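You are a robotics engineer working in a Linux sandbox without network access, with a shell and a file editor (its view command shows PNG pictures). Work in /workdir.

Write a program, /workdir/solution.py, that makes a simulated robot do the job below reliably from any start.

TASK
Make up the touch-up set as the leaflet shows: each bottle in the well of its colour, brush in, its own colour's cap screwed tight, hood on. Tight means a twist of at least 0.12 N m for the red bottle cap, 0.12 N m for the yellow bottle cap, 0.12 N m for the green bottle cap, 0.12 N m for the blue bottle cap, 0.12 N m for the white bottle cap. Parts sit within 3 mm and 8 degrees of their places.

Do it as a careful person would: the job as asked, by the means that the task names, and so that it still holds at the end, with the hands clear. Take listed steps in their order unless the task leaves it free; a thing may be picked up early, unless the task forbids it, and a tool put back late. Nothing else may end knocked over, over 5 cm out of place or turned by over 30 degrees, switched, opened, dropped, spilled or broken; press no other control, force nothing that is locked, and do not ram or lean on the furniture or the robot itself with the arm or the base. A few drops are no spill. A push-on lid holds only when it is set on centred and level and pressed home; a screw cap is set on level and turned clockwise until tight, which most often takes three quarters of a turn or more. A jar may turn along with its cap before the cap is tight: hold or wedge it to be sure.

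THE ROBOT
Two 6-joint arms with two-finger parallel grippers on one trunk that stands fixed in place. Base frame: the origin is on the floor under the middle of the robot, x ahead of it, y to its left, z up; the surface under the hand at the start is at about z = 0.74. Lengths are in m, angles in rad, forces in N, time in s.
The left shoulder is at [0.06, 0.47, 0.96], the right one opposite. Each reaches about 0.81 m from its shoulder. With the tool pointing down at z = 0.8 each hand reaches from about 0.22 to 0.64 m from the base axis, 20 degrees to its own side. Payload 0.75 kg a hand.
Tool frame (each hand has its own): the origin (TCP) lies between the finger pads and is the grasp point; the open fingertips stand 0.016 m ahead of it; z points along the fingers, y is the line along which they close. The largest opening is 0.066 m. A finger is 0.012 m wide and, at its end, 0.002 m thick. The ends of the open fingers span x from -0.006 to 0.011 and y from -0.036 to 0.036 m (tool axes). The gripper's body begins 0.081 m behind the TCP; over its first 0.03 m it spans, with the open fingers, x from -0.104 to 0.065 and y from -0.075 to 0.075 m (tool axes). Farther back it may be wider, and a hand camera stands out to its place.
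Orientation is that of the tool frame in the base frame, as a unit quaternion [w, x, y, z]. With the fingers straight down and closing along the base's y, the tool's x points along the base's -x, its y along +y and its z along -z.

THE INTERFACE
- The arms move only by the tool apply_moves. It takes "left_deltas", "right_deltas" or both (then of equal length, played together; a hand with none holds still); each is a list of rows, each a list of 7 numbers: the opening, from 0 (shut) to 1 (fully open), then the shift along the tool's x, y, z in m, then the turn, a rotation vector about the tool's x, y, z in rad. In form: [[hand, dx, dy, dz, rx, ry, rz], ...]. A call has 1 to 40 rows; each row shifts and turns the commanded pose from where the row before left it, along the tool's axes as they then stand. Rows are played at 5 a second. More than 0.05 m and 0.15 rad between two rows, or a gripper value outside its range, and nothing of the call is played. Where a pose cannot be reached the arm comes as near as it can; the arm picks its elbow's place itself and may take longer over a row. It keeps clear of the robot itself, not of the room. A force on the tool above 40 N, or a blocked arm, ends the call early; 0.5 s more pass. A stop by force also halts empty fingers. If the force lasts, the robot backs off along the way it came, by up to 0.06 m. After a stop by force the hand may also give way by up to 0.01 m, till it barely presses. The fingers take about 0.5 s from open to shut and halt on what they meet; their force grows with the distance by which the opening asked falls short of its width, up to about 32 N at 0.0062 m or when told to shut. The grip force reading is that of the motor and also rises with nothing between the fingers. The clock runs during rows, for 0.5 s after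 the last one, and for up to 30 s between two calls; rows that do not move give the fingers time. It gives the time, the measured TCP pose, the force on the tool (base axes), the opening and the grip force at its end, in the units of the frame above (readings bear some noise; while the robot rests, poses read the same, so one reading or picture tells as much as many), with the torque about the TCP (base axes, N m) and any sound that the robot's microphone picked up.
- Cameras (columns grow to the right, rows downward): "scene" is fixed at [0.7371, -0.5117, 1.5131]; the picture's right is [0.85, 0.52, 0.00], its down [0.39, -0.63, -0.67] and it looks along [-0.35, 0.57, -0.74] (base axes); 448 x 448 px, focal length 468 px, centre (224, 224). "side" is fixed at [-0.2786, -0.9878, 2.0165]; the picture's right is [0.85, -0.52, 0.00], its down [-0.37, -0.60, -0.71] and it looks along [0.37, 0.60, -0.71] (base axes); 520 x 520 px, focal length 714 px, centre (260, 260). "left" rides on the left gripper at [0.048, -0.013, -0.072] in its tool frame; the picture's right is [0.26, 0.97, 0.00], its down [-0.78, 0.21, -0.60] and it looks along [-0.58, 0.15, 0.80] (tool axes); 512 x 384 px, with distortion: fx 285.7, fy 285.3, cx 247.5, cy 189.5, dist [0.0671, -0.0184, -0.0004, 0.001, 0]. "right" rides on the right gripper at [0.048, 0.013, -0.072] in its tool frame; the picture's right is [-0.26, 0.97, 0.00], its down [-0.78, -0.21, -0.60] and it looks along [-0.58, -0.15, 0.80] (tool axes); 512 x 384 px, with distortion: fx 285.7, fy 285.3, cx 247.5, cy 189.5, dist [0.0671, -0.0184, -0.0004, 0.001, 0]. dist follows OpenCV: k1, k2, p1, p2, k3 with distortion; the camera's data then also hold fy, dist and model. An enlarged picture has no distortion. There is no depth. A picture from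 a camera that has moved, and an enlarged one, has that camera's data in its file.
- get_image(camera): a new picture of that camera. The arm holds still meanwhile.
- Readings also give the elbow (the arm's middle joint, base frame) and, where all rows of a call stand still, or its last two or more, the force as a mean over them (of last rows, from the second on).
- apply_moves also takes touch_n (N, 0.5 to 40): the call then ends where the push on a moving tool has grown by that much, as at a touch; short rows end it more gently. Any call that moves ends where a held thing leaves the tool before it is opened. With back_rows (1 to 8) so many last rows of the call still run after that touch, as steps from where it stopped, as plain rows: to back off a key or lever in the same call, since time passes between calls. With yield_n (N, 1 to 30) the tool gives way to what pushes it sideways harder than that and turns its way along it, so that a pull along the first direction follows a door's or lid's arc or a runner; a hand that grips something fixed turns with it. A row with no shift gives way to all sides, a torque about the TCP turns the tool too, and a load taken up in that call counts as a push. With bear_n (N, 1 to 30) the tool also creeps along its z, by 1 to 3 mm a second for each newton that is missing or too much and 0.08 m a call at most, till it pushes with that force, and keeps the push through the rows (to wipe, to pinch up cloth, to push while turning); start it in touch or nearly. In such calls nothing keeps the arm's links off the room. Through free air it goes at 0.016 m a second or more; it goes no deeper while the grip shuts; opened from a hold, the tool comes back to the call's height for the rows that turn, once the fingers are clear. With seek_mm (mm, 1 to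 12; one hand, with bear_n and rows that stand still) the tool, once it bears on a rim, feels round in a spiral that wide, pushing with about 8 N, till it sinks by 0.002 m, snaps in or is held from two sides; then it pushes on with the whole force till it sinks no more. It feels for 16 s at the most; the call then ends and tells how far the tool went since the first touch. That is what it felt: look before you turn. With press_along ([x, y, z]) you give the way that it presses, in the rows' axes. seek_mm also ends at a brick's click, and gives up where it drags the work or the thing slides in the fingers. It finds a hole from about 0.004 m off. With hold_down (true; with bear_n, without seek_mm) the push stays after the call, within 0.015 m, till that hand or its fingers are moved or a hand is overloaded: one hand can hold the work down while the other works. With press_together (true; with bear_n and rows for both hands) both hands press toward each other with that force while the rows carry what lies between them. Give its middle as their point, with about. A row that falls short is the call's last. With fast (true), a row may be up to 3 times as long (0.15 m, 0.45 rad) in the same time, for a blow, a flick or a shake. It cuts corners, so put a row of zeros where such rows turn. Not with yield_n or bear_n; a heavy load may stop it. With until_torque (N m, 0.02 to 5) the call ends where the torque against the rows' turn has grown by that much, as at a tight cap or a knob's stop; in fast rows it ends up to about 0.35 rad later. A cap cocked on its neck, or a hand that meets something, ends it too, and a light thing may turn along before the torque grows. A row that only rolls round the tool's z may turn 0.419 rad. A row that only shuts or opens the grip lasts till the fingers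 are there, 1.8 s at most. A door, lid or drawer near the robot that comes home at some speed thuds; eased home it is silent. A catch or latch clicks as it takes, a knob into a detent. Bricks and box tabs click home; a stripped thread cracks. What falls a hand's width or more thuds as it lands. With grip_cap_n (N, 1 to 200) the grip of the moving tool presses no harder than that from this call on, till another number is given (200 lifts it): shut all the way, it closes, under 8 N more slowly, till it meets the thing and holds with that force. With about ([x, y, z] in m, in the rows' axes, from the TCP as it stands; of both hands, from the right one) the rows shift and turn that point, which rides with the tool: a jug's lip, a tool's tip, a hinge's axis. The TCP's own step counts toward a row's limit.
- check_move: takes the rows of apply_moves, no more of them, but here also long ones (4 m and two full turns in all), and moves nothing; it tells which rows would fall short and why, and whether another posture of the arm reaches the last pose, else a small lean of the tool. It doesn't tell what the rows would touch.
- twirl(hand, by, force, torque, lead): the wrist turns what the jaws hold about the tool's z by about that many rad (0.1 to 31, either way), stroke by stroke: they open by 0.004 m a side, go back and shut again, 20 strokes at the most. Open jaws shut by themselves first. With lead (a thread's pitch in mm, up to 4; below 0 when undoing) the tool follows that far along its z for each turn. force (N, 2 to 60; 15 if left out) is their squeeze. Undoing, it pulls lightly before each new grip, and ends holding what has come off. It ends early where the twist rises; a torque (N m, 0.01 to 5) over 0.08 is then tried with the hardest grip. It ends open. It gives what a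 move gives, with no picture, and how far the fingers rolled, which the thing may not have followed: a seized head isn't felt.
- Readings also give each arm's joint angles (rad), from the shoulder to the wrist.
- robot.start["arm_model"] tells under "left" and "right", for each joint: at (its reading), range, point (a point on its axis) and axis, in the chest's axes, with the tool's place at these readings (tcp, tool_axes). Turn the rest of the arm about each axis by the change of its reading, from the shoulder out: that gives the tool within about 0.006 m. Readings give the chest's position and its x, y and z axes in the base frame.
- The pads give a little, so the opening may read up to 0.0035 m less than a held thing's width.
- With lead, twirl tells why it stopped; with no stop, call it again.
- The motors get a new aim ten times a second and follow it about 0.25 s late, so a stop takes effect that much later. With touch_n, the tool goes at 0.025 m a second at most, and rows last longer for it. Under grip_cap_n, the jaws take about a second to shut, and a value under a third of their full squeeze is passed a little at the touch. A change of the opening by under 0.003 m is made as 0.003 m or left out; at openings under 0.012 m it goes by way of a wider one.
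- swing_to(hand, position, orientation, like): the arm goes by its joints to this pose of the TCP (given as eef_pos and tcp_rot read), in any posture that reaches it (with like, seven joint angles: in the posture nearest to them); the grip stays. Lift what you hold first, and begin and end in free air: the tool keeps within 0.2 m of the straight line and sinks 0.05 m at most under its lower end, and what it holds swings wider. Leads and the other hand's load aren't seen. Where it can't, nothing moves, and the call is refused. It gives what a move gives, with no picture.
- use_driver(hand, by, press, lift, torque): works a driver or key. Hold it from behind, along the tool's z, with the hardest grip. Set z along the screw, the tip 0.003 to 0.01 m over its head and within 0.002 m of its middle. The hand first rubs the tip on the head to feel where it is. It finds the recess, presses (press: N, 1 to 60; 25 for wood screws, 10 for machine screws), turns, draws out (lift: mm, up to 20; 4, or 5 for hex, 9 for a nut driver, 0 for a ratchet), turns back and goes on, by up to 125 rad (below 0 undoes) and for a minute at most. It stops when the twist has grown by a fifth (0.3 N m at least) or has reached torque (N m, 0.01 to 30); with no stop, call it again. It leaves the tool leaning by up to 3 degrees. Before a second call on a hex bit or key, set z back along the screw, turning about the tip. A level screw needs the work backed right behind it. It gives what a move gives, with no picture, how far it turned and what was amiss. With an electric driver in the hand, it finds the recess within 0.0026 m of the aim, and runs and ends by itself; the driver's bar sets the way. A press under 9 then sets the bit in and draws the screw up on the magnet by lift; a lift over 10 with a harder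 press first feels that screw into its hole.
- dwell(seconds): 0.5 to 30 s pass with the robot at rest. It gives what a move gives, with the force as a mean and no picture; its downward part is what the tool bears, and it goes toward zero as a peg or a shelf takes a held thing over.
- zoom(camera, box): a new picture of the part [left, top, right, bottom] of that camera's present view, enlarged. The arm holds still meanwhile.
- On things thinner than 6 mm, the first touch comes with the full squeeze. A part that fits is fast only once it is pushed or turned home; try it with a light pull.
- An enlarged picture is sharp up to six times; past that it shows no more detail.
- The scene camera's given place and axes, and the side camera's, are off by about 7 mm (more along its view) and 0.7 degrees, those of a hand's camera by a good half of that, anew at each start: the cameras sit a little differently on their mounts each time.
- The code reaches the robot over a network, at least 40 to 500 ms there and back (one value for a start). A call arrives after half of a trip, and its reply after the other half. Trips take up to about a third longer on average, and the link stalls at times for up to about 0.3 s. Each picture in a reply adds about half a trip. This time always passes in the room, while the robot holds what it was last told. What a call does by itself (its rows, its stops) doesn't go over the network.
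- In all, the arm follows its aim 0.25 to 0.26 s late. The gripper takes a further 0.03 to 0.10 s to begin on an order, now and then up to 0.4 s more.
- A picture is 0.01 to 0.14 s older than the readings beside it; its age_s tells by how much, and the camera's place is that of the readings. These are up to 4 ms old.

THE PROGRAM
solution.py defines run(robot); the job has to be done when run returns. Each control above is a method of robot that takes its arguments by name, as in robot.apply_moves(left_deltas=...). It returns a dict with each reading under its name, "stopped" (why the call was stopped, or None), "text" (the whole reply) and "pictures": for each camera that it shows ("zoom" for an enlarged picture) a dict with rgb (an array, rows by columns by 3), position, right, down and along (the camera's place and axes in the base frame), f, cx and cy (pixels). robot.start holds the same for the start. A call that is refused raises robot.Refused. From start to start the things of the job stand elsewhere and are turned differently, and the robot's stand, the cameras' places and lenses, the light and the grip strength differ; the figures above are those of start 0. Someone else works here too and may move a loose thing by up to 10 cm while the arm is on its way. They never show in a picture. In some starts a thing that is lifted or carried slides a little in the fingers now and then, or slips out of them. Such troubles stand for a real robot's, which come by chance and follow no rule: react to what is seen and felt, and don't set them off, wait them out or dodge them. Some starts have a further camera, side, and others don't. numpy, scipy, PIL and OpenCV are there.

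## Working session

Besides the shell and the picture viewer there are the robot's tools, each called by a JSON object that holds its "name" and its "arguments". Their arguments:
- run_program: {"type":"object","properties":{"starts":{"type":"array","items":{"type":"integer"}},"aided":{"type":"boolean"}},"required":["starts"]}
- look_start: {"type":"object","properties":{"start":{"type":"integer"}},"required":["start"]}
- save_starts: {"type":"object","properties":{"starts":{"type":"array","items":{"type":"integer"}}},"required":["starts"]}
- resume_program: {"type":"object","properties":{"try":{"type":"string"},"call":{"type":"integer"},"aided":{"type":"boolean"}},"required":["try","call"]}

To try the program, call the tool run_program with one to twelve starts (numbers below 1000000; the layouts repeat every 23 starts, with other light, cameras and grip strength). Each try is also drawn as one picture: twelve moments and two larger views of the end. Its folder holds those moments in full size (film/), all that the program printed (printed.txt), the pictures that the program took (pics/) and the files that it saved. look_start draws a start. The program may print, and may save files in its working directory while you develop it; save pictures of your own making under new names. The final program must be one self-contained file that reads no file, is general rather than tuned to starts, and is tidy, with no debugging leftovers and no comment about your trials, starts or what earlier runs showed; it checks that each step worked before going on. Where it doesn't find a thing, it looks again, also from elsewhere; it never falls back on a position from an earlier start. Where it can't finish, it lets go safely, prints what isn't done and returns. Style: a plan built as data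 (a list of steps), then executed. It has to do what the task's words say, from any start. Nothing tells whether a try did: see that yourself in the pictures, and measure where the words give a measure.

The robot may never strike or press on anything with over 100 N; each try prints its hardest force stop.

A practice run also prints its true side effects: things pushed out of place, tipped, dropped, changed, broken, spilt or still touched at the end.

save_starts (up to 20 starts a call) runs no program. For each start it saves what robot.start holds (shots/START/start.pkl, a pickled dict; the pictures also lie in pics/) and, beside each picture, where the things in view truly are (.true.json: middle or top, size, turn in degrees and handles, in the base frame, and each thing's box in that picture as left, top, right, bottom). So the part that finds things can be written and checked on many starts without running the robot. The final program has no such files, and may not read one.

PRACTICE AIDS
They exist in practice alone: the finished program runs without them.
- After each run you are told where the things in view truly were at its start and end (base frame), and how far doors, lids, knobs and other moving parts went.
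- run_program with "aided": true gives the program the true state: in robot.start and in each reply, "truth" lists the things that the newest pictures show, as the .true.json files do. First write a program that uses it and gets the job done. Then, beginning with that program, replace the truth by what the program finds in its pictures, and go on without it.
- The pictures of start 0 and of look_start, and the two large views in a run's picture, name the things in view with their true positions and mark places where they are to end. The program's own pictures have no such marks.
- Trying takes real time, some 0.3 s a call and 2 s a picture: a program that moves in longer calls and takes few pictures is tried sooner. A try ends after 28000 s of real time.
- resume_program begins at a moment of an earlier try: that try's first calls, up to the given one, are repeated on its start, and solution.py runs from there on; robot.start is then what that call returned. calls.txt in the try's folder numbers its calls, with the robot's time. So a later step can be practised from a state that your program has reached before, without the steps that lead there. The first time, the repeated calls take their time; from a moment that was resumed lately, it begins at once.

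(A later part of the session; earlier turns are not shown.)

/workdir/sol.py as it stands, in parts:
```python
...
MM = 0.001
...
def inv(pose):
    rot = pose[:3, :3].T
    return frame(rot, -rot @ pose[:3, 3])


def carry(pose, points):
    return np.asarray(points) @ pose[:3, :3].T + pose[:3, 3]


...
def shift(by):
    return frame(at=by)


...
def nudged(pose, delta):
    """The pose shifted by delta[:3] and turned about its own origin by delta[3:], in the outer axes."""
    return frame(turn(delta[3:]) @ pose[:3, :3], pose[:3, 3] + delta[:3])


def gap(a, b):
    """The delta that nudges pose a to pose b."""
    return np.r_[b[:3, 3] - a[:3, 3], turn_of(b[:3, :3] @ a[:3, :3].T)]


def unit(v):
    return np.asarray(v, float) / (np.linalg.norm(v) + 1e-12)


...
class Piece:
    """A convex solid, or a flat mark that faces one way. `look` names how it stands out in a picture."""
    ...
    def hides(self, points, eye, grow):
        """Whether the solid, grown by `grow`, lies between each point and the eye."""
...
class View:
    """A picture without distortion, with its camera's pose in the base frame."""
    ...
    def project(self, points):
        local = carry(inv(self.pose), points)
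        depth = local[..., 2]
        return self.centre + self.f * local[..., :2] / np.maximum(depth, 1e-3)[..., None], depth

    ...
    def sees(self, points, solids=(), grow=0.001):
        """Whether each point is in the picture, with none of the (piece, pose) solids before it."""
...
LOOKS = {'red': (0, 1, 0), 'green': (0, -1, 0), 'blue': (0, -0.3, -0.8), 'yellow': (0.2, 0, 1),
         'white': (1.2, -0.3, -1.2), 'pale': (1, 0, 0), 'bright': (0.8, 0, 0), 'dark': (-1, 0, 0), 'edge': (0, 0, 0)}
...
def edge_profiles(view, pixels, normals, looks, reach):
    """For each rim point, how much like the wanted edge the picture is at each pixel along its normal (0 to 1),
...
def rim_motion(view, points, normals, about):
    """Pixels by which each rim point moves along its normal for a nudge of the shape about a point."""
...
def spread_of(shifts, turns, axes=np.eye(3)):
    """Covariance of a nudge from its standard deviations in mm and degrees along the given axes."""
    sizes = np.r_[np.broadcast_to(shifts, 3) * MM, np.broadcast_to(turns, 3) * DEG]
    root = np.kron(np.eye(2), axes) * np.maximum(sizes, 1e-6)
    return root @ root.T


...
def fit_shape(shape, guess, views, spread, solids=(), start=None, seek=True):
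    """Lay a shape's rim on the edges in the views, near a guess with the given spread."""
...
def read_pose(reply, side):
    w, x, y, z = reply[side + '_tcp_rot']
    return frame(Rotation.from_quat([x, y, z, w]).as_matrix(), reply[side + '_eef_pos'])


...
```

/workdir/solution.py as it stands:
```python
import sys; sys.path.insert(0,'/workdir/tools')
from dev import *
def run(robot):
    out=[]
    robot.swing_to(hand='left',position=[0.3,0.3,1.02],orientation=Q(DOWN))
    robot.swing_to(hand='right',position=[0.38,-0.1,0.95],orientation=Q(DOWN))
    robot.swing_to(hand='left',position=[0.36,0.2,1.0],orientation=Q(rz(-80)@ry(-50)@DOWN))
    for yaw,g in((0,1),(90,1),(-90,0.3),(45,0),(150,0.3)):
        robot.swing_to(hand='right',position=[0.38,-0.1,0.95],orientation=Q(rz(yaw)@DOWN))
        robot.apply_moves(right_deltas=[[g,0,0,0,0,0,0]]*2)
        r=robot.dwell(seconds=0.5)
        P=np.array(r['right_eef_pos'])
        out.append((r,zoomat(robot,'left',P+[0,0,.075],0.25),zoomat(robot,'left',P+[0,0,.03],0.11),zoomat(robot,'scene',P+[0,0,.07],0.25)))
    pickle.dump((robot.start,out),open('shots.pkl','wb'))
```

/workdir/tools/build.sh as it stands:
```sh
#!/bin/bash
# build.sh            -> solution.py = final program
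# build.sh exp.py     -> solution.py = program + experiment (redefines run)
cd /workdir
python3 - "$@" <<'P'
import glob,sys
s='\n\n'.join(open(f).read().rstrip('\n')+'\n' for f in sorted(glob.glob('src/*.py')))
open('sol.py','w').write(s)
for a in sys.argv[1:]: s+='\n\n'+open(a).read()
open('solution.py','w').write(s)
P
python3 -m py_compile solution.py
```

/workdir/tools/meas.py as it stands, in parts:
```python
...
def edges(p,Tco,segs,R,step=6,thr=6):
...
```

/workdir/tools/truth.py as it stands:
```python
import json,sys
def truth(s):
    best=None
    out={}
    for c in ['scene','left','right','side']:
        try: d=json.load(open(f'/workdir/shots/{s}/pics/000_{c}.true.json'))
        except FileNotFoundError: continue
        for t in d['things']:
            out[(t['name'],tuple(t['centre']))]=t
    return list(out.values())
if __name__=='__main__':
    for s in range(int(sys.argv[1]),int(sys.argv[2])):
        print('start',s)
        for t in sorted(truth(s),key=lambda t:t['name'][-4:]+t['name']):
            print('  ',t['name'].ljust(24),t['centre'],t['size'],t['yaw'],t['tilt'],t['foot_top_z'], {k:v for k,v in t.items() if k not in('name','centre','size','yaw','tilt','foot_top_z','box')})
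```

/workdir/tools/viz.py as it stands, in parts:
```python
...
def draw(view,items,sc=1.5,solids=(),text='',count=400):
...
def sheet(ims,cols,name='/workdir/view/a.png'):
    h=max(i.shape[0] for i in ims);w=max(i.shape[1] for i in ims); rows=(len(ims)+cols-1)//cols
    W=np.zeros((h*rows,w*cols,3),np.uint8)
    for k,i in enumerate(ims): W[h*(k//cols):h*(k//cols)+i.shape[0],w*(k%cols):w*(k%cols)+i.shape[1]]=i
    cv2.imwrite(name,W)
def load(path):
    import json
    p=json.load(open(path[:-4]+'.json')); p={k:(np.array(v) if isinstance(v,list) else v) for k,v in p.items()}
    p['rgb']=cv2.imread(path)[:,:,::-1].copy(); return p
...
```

View /workdir/view/a.png

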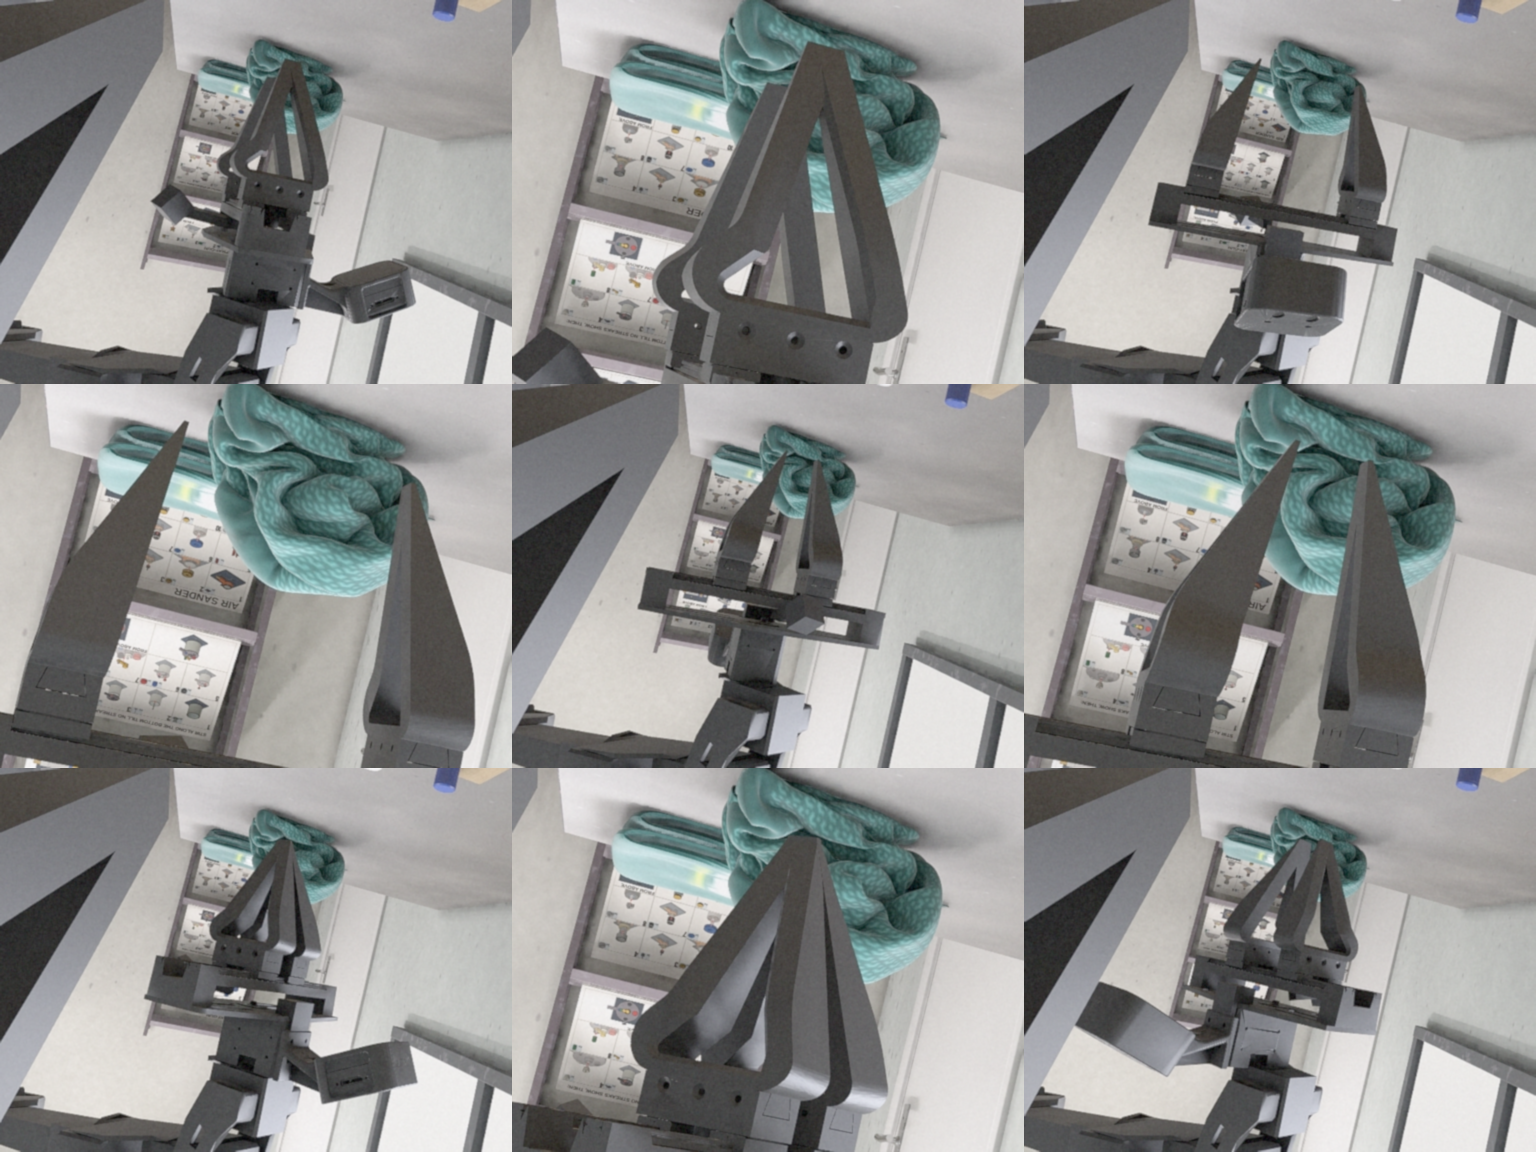

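```bash
cd /workdir && cat > tools/shapefit.py <<'E'
"""Joint fit of shape parameters and per-group pose nudges on edges.
group = dict(views=[(view,arg)], pose=4x4 (current), pose0, spread, about)"""
from viz import *; from sol import *
def rimidx(shape,pose,view,count=300,solids=()):
    eye=carry(inv(pose),view.eye); out=[]
    for n,piece in enumerate(shape):
        if piece.look is None or piece.facing is not None and piece.facing@unit(eye-piece.middle)<0.15: continue
        px,depth=view.project(carry(pose,piece.points))
        if depth.min()<0.002: continue
        loop=cv2.convexHull(px.astype(np.float32),returnPoints=False)[:,0]
        steps=np.roll(px[loop],-1,0)-px[loop]; sizes=np.linalg.norm(steps,axis=1)+1e-9
        ends=np.cumsum(sizes); marks=np.arange(2,ends[-1],max(4,1200/count)); k=np.searchsorted(ends,marks)
        t=(1-(ends[k]-marks)/sizes[k]); i,j=loop[k],np.roll(loop,-1)[k]
        t=t*depth[i]/(t*depth[i]+(1-t)*depth[j])
        P=piece.points[i]*(1-t[:,None])+piece.points[j]*t[:,None]
        keep=view.sees(carry(pose,P),solids)
        for o in shape:
            if o is not piece and o.planes is not None: keep&=~o.hides(P,eye,0.1*MM if piece.facing is None else -0.2*MM)
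        N=np.c_[steps[k,1],-steps[k,0]]/sizes[k,None]
        if keep.any(): out.append((n,i[keep],j[keep],t[keep,None],N[keep],np.tile(LOOKS[piece.look],(keep.sum(),1))))
    return out
def pts(shape,idx): return np.vstack([shape[n].points[i]*(1-t)+shape[n].points[j]*t for n,i,j,t,_,_ in idx])
def jointfit(build,par,sig,groups,widths=(12,8,5,3,2,1.5,1,1),par0=None,verbose=True):
    par=dict(par); par0=par0 or dict(par); names=list(sig); n=len(names)
    for width in widths:
        cache={}
        def shapes(arg):
            if arg not in cache: cache[arg]=[build(par,arg)]+[build({**par,k:par[k]+.05},arg) for k in names]
            return cache[arg]
        data=[]
        for g in groups:
            Js,Ss,Es=[],[],[]; about=carry(g['pose'],g.get('about',np.zeros(3)))
            for v,arg in g['views']:
                sh=shapes(arg); idx=rimidx(sh[0],g['pose'],v,solids=g.get('solids',()))
                if not idx: continue
                P0=pts(sh[0],idx); N=np.vstack([x[4] for x in idx]); L=np.vstack([x[5] for x in idx]); P=carry(g['pose'],P0)
                s,e=edge_profiles(v,v.project(P)[0],N,L,int(max(6,3*width))); m=rim_motion(v,P,N,about)
                Jp=np.stack([(((pts(x,idx)-P0)@g['pose'][:3,:3].T)*m[:,:3]).sum(1)/.05 for x in sh[1:]],1) if n else np.zeros((len(P),0))
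                Js.append(np.c_[Jp,m]);Ss.append(s);Es.append(e)
            data.append(tuple(map(np.concatenate,(Js,Ss,Es))) if Js else None)
        x=np.zeros(n+6*len(groups))
        for it in range(5):
            H=np.zeros((len(x),len(x)));b=np.zeros(len(x)); sg=np.array([sig[k] for k in names])
            H[:n,:n]=np.diag(sg**-2.); b[:n]=np.array([par0[k]-par[k] for k in names])/sg**2; sup=[]
            for gi,(g,d) in enumerate(zip(groups,data)):
                c=np.r_[np.arange(n),n+6*gi+np.arange(6)].astype(int); Pi=np.linalg.inv(g['spread']); A=shift(g.get('about',np.zeros(3)))
                H[np.ix_(c[n:],c[n:])]+=Pi; b[c[n:]]+=Pi@gap(g['pose']@A,g['pose0']@A)
                if d is None: continue
                J,s,e=d; miss=e-(J@x[c])[:,None]; w=s/(1+(miss/width)**2)**2; k=w.argmax(1); r=np.arange(len(k))
                t=w[r,k]/max(width,1)**2*0.15
                H[np.ix_(c,c)]+=(J.T*t)@J; b[c]+=(J.T*t)@e[r,k]; g['sup']=np.clip((s*(abs(miss)<1)).max(1)/.5,0,1).mean(); sup.append(g['sup'])
            x=np.linalg.solve(H,b)
        for k,dx in zip(names,x): par[k]+=dx
        for gi,g in enumerate(groups):
            A=shift(g.get('about',np.zeros(3))); g['pose']=nudged(g['pose']@A,x[n+6*gi:n+6*gi+6])@inv(A)
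        if verbose: print(width,'sup',np.mean(sup).round(3))
    sd=np.sqrt(np.diag(np.linalg.inv(H))[:n])
    print({k:round(float(v),2) for k,v in par.items()}); print('sd',{k:round(float(v),2) for k,v in zip(names,sd)})
    return par
def drawidx(v,shape,pose,sc=1,gamma=1,text='',solids=()):
    im=cv2.resize((255*(np.clip(v.rgb,0,255)/255)**gamma).astype(np.uint8)[:,:,::-1].copy(),None,fx=sc,fy=sc,interpolation=cv2.INTER_CUBIC)
    idx=rimidx(shape,pose,v,solids=solids)
    if idx:
        for u in v.project(carry(pose,pts(shape,idx)))[0]: cv2.circle(im,tuple((((u+.5)*sc-.5)*16).astype(int)),10,(255,0,255),-1,cv2.LINE_AA,4)
    if text: cv2.putText(im,text,(3,14),0,.45,(0,0,0),3); cv2.putText(im,text,(3,14),0,.45,(0,255,255),1)
    return im
E
tools/build.sh
cat > /tmp/f2.py <<'E'
import sys; sys.path.insert(0,'/workdir/tools')
from shapefit import *; import pickle
par=dict(tz=16,ta=-6,tb=6,tt=2,ti=0,ma=-19,mb=20,mi=1.5,my=20,ca=-14,cb=16,cza=-54,czb=-54,r=8,ci=2,cy=23,ka=-18,kb=16,ki=3,ky=24)
def build(p,gapmm):
    out=[]
    for s in(1,-1):
        def P(a): a=np.array(a,float); a[:,1]=s*(a[:,1]+gapmm/2); return a*MM
        out.append(Piece(P([(x,y,p['tz']) for x in(p['ta'],p['tb']) for y in(p['ti'],p['tt'])]+[(x,y,-46) for x in(p['ma'],p['mb']) for y in(p['mi'],p['my'])]),'edge'))
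        a=np.arange(16)*np.pi/8
        out.append(Piece(P([(cx+p['r']*np.cos(t),y,cz+p['r']*np.sin(t)) for cx,cz in((p['ca'],p['cza']),(p['cb'],p['czb'])) for t in a for y in(p['ci'],p['cy'])]),'edge'))
        out.append(Piece(P([(x,y,z) for x in(p['ka'],p['kb']) for y in(p['ki'],p['ky']) for z in(-58,-81)]),None))
    return out
st,sh=pickle.load(open('runs/009_start18/shots.pkl','rb'))
groups=[]
for r,wide,close,sc in sh:
    v=View(close); T=read_pose(r,'right'); v.pose=inv(T)@v.told; g=round(r['right_finger_gap']*1000,1)
    shp=build(par,g); sp=spread_of(14,3)
    for s in shp: s.look=s.look and 'dark'
    f=fit_shape(shp,np.eye(4),[v],spread_of(15,2))
    groups.append(dict(views=[(v,g)],pose=f.pose,pose0=np.eye(4),spread=sp))
sig={k:3 for k in par}; sig['tz']=.1; sig['ti']=.2
par=jointfit(build,par,sig,groups,(8,6,4,3,2,1.5,1))
sheet([drawidx(g['views'][0][0],build(par,g['views'][0][1]),g['pose'],1,.6) for g in groups],3)
pickle.dump((par,groups),open('/tmp/f2.pkl','wb'))
E
python3 /tmp/f2.py
```

```text
8 sup 0.271
6 sup 0.28
4 sup 0.339
3 sup 0.364
2 sup 0.373
1.5 sup 0.38
1 sup 0.378
{'tz': 16.0, 'ta': -6.26, 'tb': 7.21, 'tt': -1.11, 'ti': -0.05, 'ma': -18.43, 'mb': 19.89, 'mi': 4.56, 'my': 23.81, 'ca': -14.15, 'cb': 14.69, 'cza': -53.81, 'czb': -53.67, 'r': 7.27, 'ci': 3.92, 'cy': 25.09, 'ka': -18.0, 'kb': 16.0, 'ki': 3.0, 'ky': 24.0}
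sd {'tz': 0.1, 'ta': 1.42, 'tb': 1.43, 'tt': 0.22, 'ti': 0.18, 'ma': 1.3, 'mb': 1.28, 'mi': 0.28, 'my': 0.45, 'ca': 1.32, 'cb': 1.34, 'cza': 0.66, 'czb': 0.62, 'r': 0.27, 'ci': 0.37, 'cy': 0.41, 'ka': 3.0, 'kb': 3.0, 'ki': 3.0, 'ky': 3.0}
```

View /workdir/view/a.png

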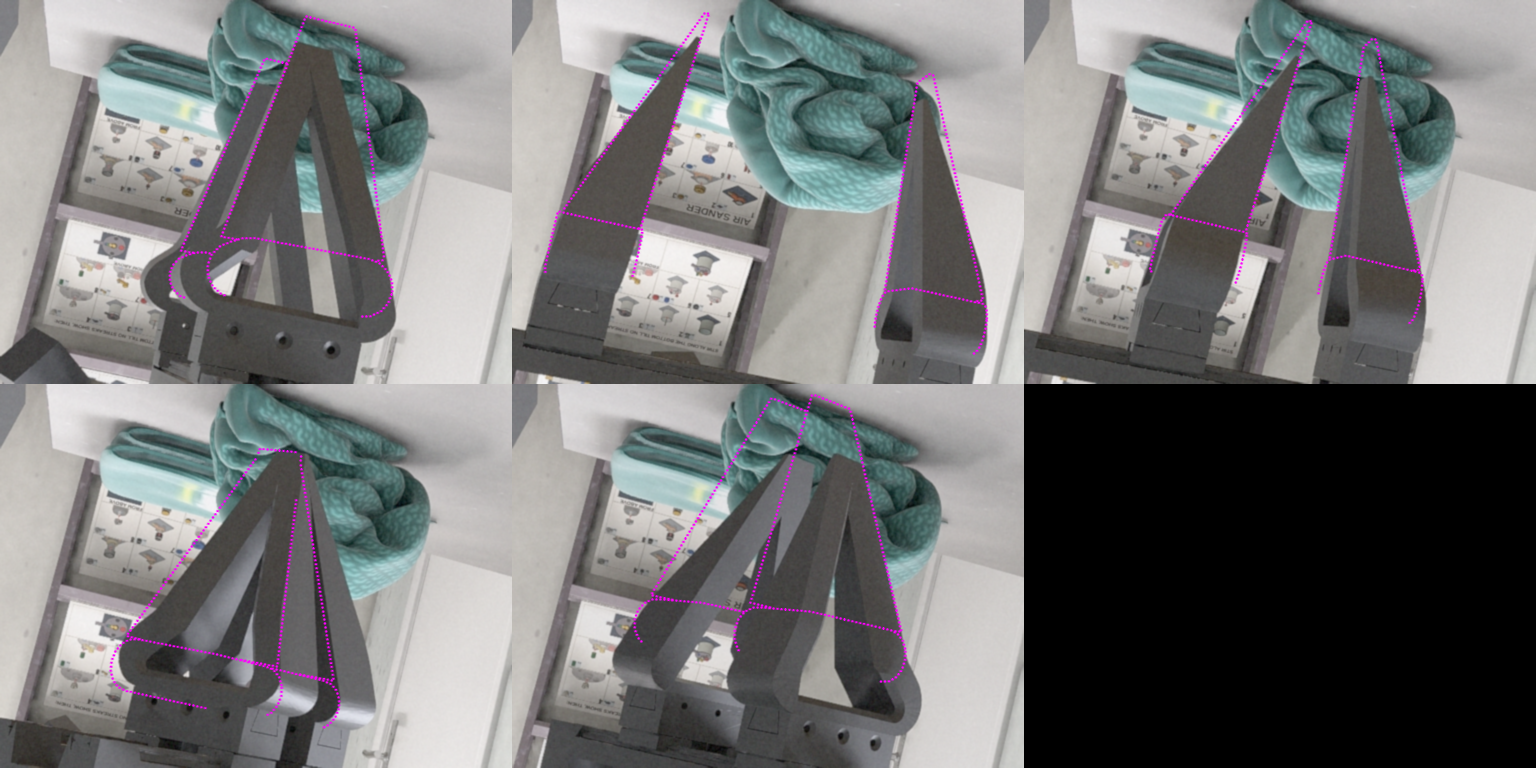

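```bash
cd /workdir && python3 - <<'E'
s=open('/tmp/f2.py').read()
s=s.replace("par=dict(tz=16,ta=-6,tb=6,tt=2,ti=0,ma=-19,mb=20,mi=1.5,my=20,ca=-14,cb=16,cza=-54,czb=-54,r=8,ci=2,cy=23,","par=dict(tz=16,ta=-2,tb=6.5,tt=1.5,ti=0,ma=-27,mb=19,mi=2,my=22,ca=-23,cb=18,cza=-53,czb=-53,r=8,ci=3,cy=24,")
s=s.replace("for r,wide,close,sc in sh:","clicks=[((317,47),1),((186,38),None),((273,57),None),((300,70),0),((331,72),-1)]\nfor (r,wide,close,sc),(ck,sg) in zip(sh,clicks):")
a=s.index("    for s in shp"); b=s.index("sig={")
s=s[:a]+"""    tips=np.array([[2,y*g/2,16] for y in(1,-1)])*MM; px,d=v.project(tips); k=px[:,0].argmin() if sg is None else (0 if sg>0 else 1)
    pose=shift(v.eye+v.ray(ck)*d[k]-tips[k])
    groups.append(dict(views=[(v,g)],pose=pose,pose0=pose,spread=spread_of(8,2.5)))
"""+s[b:]
s=s.replace("(8,6,4,3,2,1.5,1)","(6,5,4,3,3,2,1.5,1)").replace("'edge'","'dark'")
open('/tmp/f2.py','w').write(s)
E
python3 /tmp/f2.py
```

```text
6 sup 0.297
5 sup 0.354
4 sup 0.437
3 sup 0.552
3 sup 0.585
2 sup 0.603
1.5 sup 0.603
1 sup 0.587
{'tz': 16.0, 'ta': -2.75, 'tb': 7.04, 'tt': -0.51, 'ti': -0.01, 'ma': -26.12, 'mb': 17.72, 'mi': 5.64, 'my': 28.06, 'ca': -20.48, 'cb': 17.33, 'cza': -52.75, 'czb': -52.66, 'r': 8.44, 'ci': 6.25, 'cy': 25.76, 'ka': -18.0, 'kb': 16.0, 'ki': 3.0, 'ky': 24.0}
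sd {'tz': 0.1, 'ta': 1.33, 'tb': 1.35, 'tt': 0.2, 'ti': 0.18, 'ma': 1.28, 'mb': 1.24, 'mi': 0.28, 'my': 0.36, 'ca': 1.29, 'cb': 1.32, 'cza': 0.71, 'czb': 0.67, 'r': 0.32, 'ci': 0.35, 'cy': 0.35, 'ka': 3.0, 'kb': 3.0, 'ki': 3.0, 'ky': 3.0}
```

View /workdir/view/a.png

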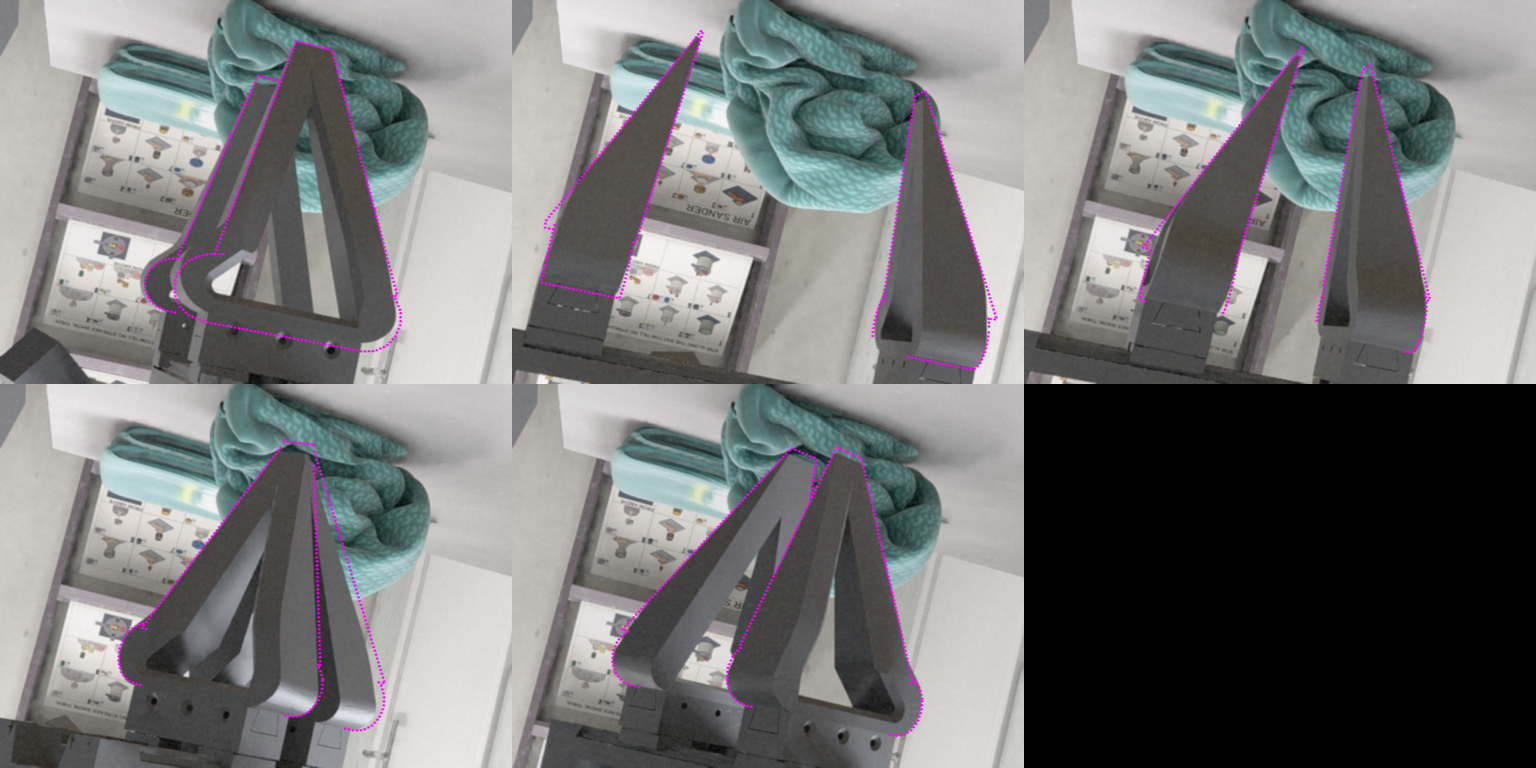

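```bash
cd /workdir && cat > /tmp/f3.py <<'E'
import sys; sys.path.insert(0,'/workdir/tools')
from shapefit import *; import pickle
_,outside=pickle.load(open('/tmp/f2.pkl','rb'))
par=dict(tz=16,ta=-2.5,tb=6.5,tt=1.2,ti=0,ma=-27,mb=18,mi=5.6,oy=24.5,ca=-20.5,cb=17.3,cza=-53,czb=-53,r=8,ci=6,cy=25.7)
def build(p,gapmm):
    out=[]
    for s in(1,-1):
        def P(a): a=np.array(a,float); a[:,1]=s*(a[:,1]+gapmm/2); return a*MM
        f=54/66
        out.append(Piece(P([(x,y,p['tz']) for x in(p['ta'],p['tb']) for y in(p['ti'],p['tt'])]+[(x,y,-50) for x in(p['ma'],p['mb']) for y in(p['mi'],p['cy'])]
           +[(a+(b-a)*f,p['oy'],-38) for a,b in((p['ta'],p['ma']),(p['tb'],p['mb']))]),'dark'))
        a=np.arange(16)*np.pi/8
        out.append(Piece(P([(cx+p['r']*np.cos(t),y,cz+p['r']*np.sin(t)) for cx,cz in((p['ca'],p['cza']),(p['cb'],p['czb'])) for t in a for y in(p['ci'],p['cy'])]),'dark'))
        out.append(Piece(P([(x,y,z) for x in(-20,18) for y in(6,26) for z in(-58,-81)]),None))
    return out
groups=[]
for s in(3,16,18):
    st,sh=pickle.load(open(f'runs/008_start{s}/shots.pkl','rb'))
    for hand in SIDES:
        vs=[]
        for kind,h,r,pic,*c in sh:
            if kind=='fingers' and h==hand:
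                v=View(pic); v.pose=inv(read_pose(st,hand))@View(st['pictures'][hand]).told; vs.append((v,round(r[hand+'_finger_gap']*1000,1)))
        if not vs: continue
        eye=vs[0][0].eye; A=shift(eye)
        v,g=vs[2]; shp=[Piece(x.points-eye,x.look) for x in build(par,g)]
        f=fit_shape(shp,A,[v],spread_of(3,.4)); f=fit_shape(shp,A,[v],spread_of(3,.4),start=f.pose)
        print(s,hand,eye,gap(A,f.pose),f.support)
        groups.append(dict(views=vs,pose=f.pose@inv(A),pose0=np.eye(4),spread=spread_of(3.5,.35),about=eye))
for g in outside: g['pose0']=g['pose']
sig={k:3 for k in par}; sig['tz']=.1; sig['ti']=.5
par=jointfit(build,par,sig,groups+outside,(12,10,8,6,5,4,3,3,2,1.5,1,1))
for g in groups: A=shift(g['about']); d=gap(A,g['pose']@A); print((d[:3]/MM).round(1),(d[3:]/DEG).round(2),round(g['sup'],2))
sheet([drawidx(v,build(par,a),g['pose'],1,.6) for g in groups[1:3] for v,a in g['views']]+[drawidx(g['views'][0][0],build(par,g['views'][0][1]),g['pose'],1,.6) for g in outside[:1]],3)
pickle.dump((par,groups),open('/tmp/f3.pkl','wb'))
E
time python3 /tmp/f3.py
```

```text
3 left [ 0.0478 -0.0139 -0.0731] [ 0.0001 -0.0037  0.0031 -0.0012 -0.0017  0.0028] 0.5495133889447109
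3 right [ 0.0472  0.0136 -0.0719] [ 0.002   0.0021  0.0035 -0.0004 -0.0004 -0.0011] 0.5412528117399772
16 left [ 0.0473 -0.0136 -0.0728] [-0.004  -0.0058  0.0008  0.0014 -0.0036  0.0026] 0.5917815917576023
16 right [ 0.0481  0.014  -0.0718] [ 0.0035  0.0006 -0.0027  0.0035 -0.0005 -0.0007] 0.5592878319543761
18 left [ 0.047  -0.0125 -0.0732] [ 0.0001 -0.0024 -0.001   0.0012 -0.0022  0.0005] 0.5619863948696754
18 right [ 0.0489  0.0137 -0.0716] [-0.0012 -0.0013  0.0033  0.0041 -0.0008 -0.002 ] 0.5212072977677976
12 sup 0.513
10 sup 0.565
8 sup 0.578
6 sup 0.59
5 sup 0.603
4 sup 0.617
3 sup 0.626
3 sup 0.623
2 sup 0.634
1.5 sup 0.645
1 sup 0.653
1 sup 0.652
{'tz': 16.0, 'ta': -3.86, 'tb': 6.06, 'tt': 1.44, 'ti': -0.07, 'ma': -27.76, 'mb': 19.18, 'mi': 6.58, 'oy': 25.58, 'ca': -17.96, 'cb': 14.41, 'cza': -51.84, 'czb': -49.34, 'r': 10.32, 'ci': 6.67, 'cy': 25.66}
sd {'tz': 0.1, 'ta': 0.92, 'tb': 0.92, 'tt': 0.18, 'ti': 0.06, 'ma': 0.92, 'mb': 0.91, 'mi': 0.07, 'oy': 0.19, 'ca': 0.94, 'cb': 0.92, 'cza': 0.46, 'czb': 0.25, 'r': 0.15, 'ci': 0.07, 'cy': 0.12}
[-1.  -3.2  4.2] [ 0.41 -0.02  0.2 ] 0.68
[1.5 1.8 4.4] [-0.   -0.09 -0.12] 0.67
[-4.6 -5.7  0.2] [ 0.07 -0.07  0.3 ] 0.65
[ 4.2  0.2 -5.8] [-0.26 -0.11  0.25] 0.67
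[ 0.3 -2.6 -3.5] [-0.08 -0.03  0.06] 0.68
[-3.3 -1.4  6.4] [-0.09  0.24  0.24] 0.65
real	0m8.035s
user	0m8.186s
sys	0m0.500s
```

View /workdir/view/a.png

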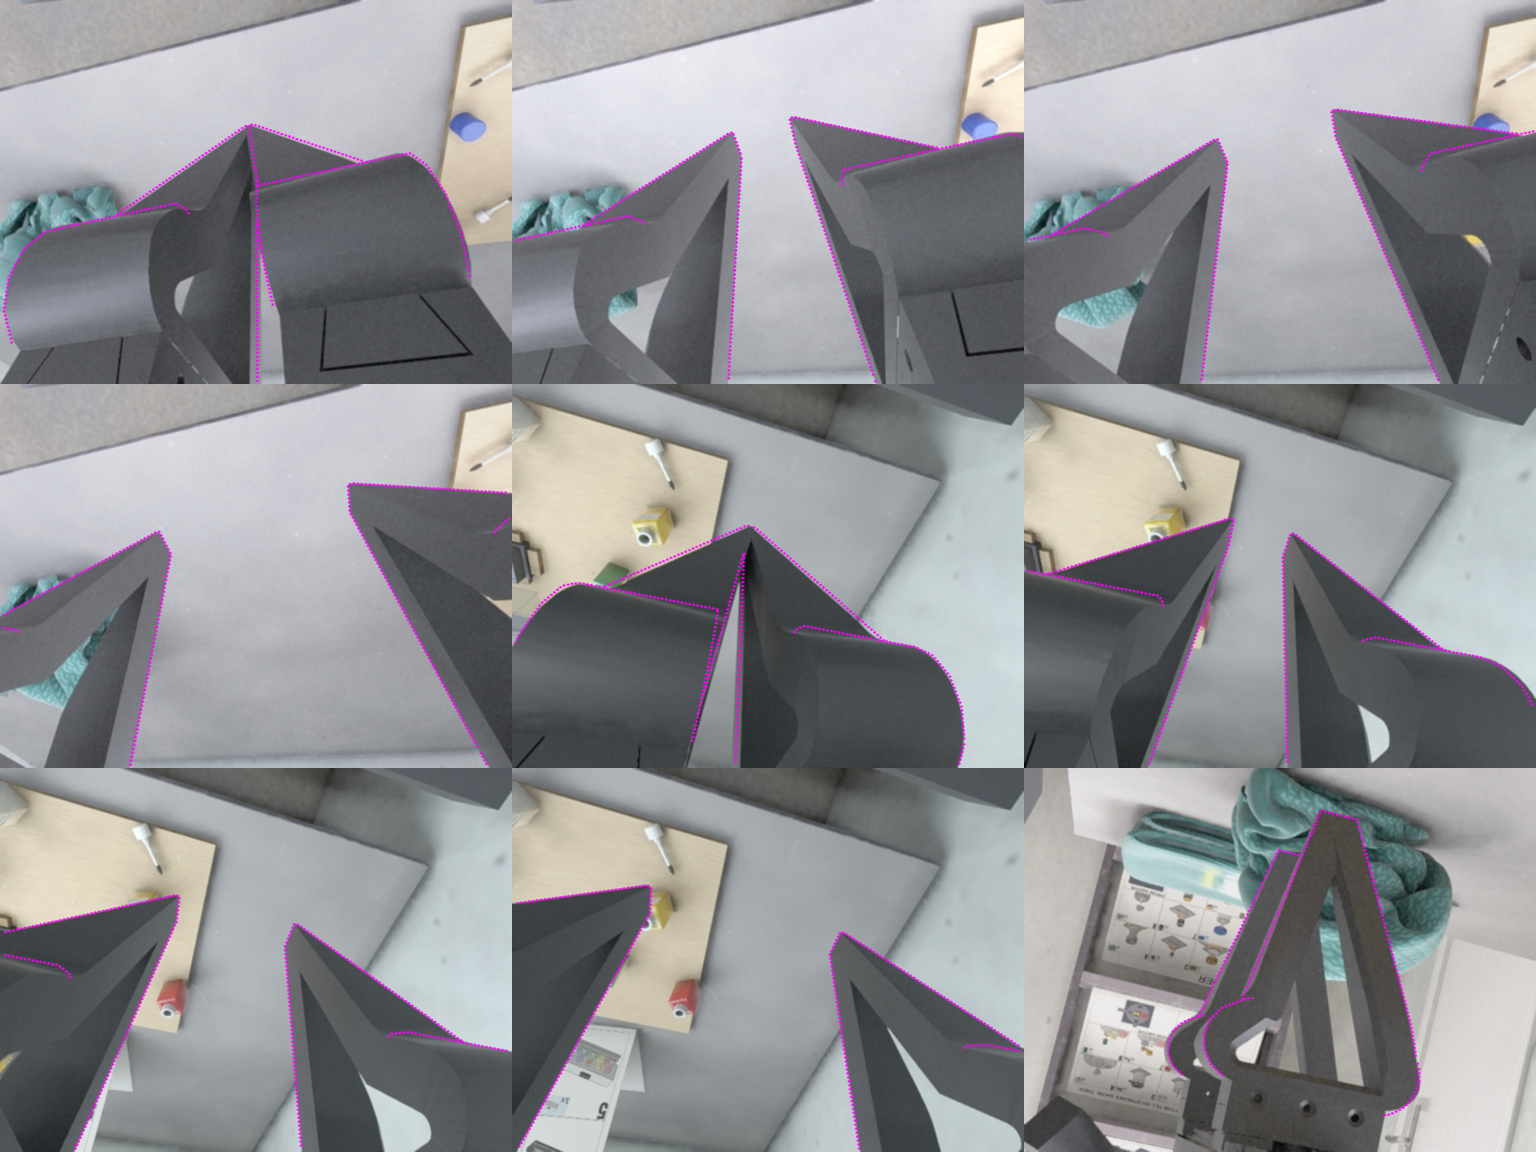

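```bash
cd /workdir && cat >> tools/viz.py <<'E'
def undist(p):
    if 'dist' not in p: return p
    K=np.array([[p['f'],0,p['cx']-.5],[0,p['fy'],p['cy']-.5],[0,0,1]]); K2=K.copy(); K2[1,1]=p['f']
    return {**p,'rgb':cv2.undistort(p['rgb'],K,np.array(p['dist'],float),None,K2)}
E
python3 - <<'E'
s=open('/tmp/f3.py').read()
s=s.replace("if kind=='fingers' and h==hand:","if kind=='fingers' and h==hand and r[hand+'_finger_gap']>.005:").replace("v,g=vs[2]","v,g=vs[1]")
s=s.replace("for g in outside: g['pose0']","""par=pickle.load(open('/tmp/f3.pkl','rb'))[0]
for s in range(40):
    st=pickle.load(open(f'shots/{s}/start.pkl','rb'))
    for hand in SIDES:
        v=View(undist(st['pictures'][hand])); v.pose=inv(read_pose(st,hand))@v.told; g=66.0
        eye=v.eye; A=shift(eye); shp=[Piece(x.points-eye,x.look) for x in build(par,g)]
        f=fit_shape(shp,A,[v],spread_of(3.5,.4)); f=fit_shape(shp,A,[v],spread_of(3.5,.4),start=f.pose)
        groups.append(dict(views=[(v,g)],pose=f.pose@inv(A),pose0=np.eye(4),spread=spread_of(3.5,.35),about=eye))
for g in outside: g['pose0']""")
s=s.replace("(12,10,8,6,5,4,3,3,2,1.5,1,1)","(6,4,3,2,1.5,1,1)")
a=s.index("for g in groups: A=")
s=s[:a]+"""D=np.array([np.r_[gap(shift(g['about']),g['pose']@shift(g['about']))/np.r_[[MM]*3,[DEG]*3],g['sup']] for g in groups])
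print(D[:6].round(2)); print(D.mean(0),np.median(D,0),D.std(0)); print(np.sort(np.linalg.norm(D[:,:3],axis=1)).round(1)); print(np.sort(D[:,6]).round(2))
print(D[6::2].mean(0),D[7::2].mean(0))
pickle.dump((par,groups[:6]),open('/tmp/f4.pkl','wb'))
"""
open('/tmp/f4.py','w').write(s)
E
time python3 /tmp/f4.py | tail -32
```

```text
3 left [ 0.0478 -0.0139 -0.0731] [ 0.0001 -0.0037  0.0031 -0.0012 -0.0017  0.0028] 0.5495133889447109
3 right [ 0.0472  0.0136 -0.0719] [ 0.002   0.0021  0.0035 -0.0004 -0.0004 -0.0011] 0.5412528117399772
16 left [ 0.0473 -0.0136 -0.0728] [-0.004  -0.0058  0.0008  0.0014 -0.0036  0.0026] 0.5917815917576023
16 right [ 0.0481  0.014  -0.0718] [ 0.0035  0.0006 -0.0027  0.0035 -0.0005 -0.0007] 0.5592878319543761
18 left [ 0.047  -0.0125 -0.0732] [ 0.0001 -0.0024 -0.001   0.0012 -0.0022  0.0005] 0.5619863948696754
18 right [ 0.0489  0.0137 -0.0716] [-0.0012 -0.0013  0.0033  0.0041 -0.0008 -0.002 ] 0.5212072977677976
6 sup 0.672
4 sup 0.794
3 sup 0.832
2 sup 0.851
1.5 sup 0.854
1 sup 0.856
1 sup 0.855
{'tz': 15.99, 'ta': -1.89, 'tb': 8.09, 'tt': 1.71, 'ti': -0.01, 'ma': -25.51, 'mb': 21.22, 'mi': 6.5, 'oy': 25.68, 'ca': -16.4, 'cb': 17.65, 'cza': -51.31, 'czb': -49.48, 'r': 9.55, 'ci': 6.61, 'cy': 26.1}
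sd {'tz': 0.1, 'ta': 0.37, 'tb': 0.37, 'tt': 0.16, 'ti': 0.05, 'ma': 0.38, 'mb': 0.37, 'mi': 0.06, 'oy': 0.19, 'ca': 0.45, 'cb': 0.42, 'cza': 0.4, 'czb': 0.24, 'r': 0.23, 'ci': 0.1, 'cy': 0.19}
[[-3.05 -3.17  4.25  0.4  -0.05  0.19  0.85]
 [-0.63  1.83  4.39  0.01 -0.07 -0.12  0.83]
 [-6.62 -5.74  0.2   0.06 -0.14  0.3   0.84]
 [ 2.13  0.48 -5.65 -0.15 -0.18  0.36  0.87]
 [-1.8  -2.72 -3.46 -0.12 -0.08  0.02  0.87]
 [-5.37 -1.53  6.42 -0.14  0.22  0.21  0.8 ]]
[ 0.2262 -0.7639 -0.0871 -0.0037 -0.      0.0022  0.869 ] [ 0.2139 -1.2065  0.4217  0.0017 -0.0281 -0.0167  0.8695] [3.625  2.7517 4.5383 0.1743 0.1289 0.1936 0.0485]
[ 2.   2.   2.4  2.5  2.6  2.6  2.7  2.8  2.8  3.   3.2  3.3  3.4  3.6  3.7  3.7  3.8  4.   4.1  4.4  4.4  4.5  4.6  4.7  4.7  4.7  4.8  4.8  4.8  4.8  4.8  4.8  4.9  5.   5.   5.   5.1  5.2  5.2
  5.2  5.4  5.5  5.6  5.9  5.9  6.   6.1  6.1  6.1  6.2  6.3  6.3  6.3  6.4  6.4  6.5  6.6  6.6  6.7  7.2  7.2  7.3  7.3  7.3  7.5  7.7  7.7  8.2  8.3  8.4  8.5  8.5  8.6  8.7  8.8  8.8  8.8  8.9
  9.   9.4 10.5 10.6 11.2 11.5 12.4 12.6]
[0.73 0.77 0.78 0.78 0.8  0.8  0.8  0.81 0.81 0.81 0.81 0.82 0.82 0.82 0.82 0.82 0.83 0.83 0.83 0.83 0.83 0.83 0.83 0.83 0.83 0.84 0.84 0.84 0.84 0.84 0.85 0.85 0.85 0.85 0.86 0.86 0.86 0.86 0.86
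 0.87 0.87 0.87 0.87 0.87 0.87 0.87 0.88 0.88 0.89 0.89 0.89 0.89 0.89 0.89 0.89 0.89 0.89 0.9  0.9  0.9  0.9  0.9  0.9  0.91 0.91 0.91 0.92 0.92 0.92 0.92 0.92 0.92 0.92 0.92 0.93 0.93 0.93 0.93
 0.93 0.93 0.93 0.95 0.95 0.95 0.95 0.97]
[ 0.1552 -0.7835 -0.6396  0.0123  0.0013  0.0263  0.8805] [ 0.7147 -0.5878  0.2983 -0.0215  0.006  -0.0455  0.8617]
real	0m10.592s
user	0m13.844s
sys	0m0.754s
```

```bash
cd /workdir
cat /tmp/c1.py; python3 - <<'E'
import sys; sys.path.insert(0,'/workdir/tools')
from viz import *; import pickle
sh=pickle.load(open('/workdir/runs/007_start3/shots.pkl','rb'))
print(len(sh))
sheet([draw(sol.View(p),[],.75,text=str(k)) for k,(h,r,p) in enumerate(sh)][:24],4)
E
```

```text
import sys,time; sys.path.insert(0,'/workdir/tools')
from viz import *; from sol import *; import pickle
from truth import truth
res={}
tray=tray_shape(COLOURS)
for k,p in enumerate(tray[2:]): p.look=COLOURS[k//2] if k//2 else 'bright'
for s in (3,18,16):
    st,out=pickle.load(open(f'/workdir/runs/008_start{s}/shots.pkl','rb'))
    h=[t for t in truth(s) if 'hood' in t['name']][0]['centre']
    Tt=frame(at=[h[0]-0.08,h[1],0.778]); ims=[]; rows=[]
    for o in out:
        if o[0]!='view': continue
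        _,hand,r,p,cmd=o; v=View(p)
        sh=np.array([0.06,0.47*SIDES[hand],0.96])
        Tr=read_pose(r,hand); q=read_joints(r,hand)
        f=fit_shape(tray,Tt,[v],spread_of(9,2.5)); f=fit_shape(tray[2:],f.pose,[v],spread_of(3,1.5))
        rows.append(dict(hand=hand,q=q,Tr=Tr,told=v.told,true=Tt@inv(f.pose)@v.told,sup=f.support,n=f.count,spread=f.spread,cmd=frame(cmd[1],cmd[0]),Tt=Tt,force=r[hand+'_contact_force']))
        if len(rows)%16==1: ims.append(draw(v,[(tray,f.pose)],.75,text='%.2f'%f.support))
    res[s]=rows
    for hand in SIDES:
        R=[r for r in rows if r['hand']==hand]; sh=np.array([0.06,0.47*SIDES[hand],0.96])
        g=np.array([gap(links(sh,r['q'])[2],r['Tr']) for r in R]); m=np.array([gap(np.eye(4),inv(r['Tr'])@r['told']) for r in R])
        print(s,hand,'sup',np.percentile([r['sup'] for r in R],[0,10,50,90]).round(2),'fk mm',g.mean(0)[:3]/MM,g.std(0)[:3]/MM,'mount',m.mean(0),m.std(0)[:3]/MM)
    if s==18: sheet(ims,4)
pickle.dump(res,open('/tmp/cal.pkl','wb'))
22
```

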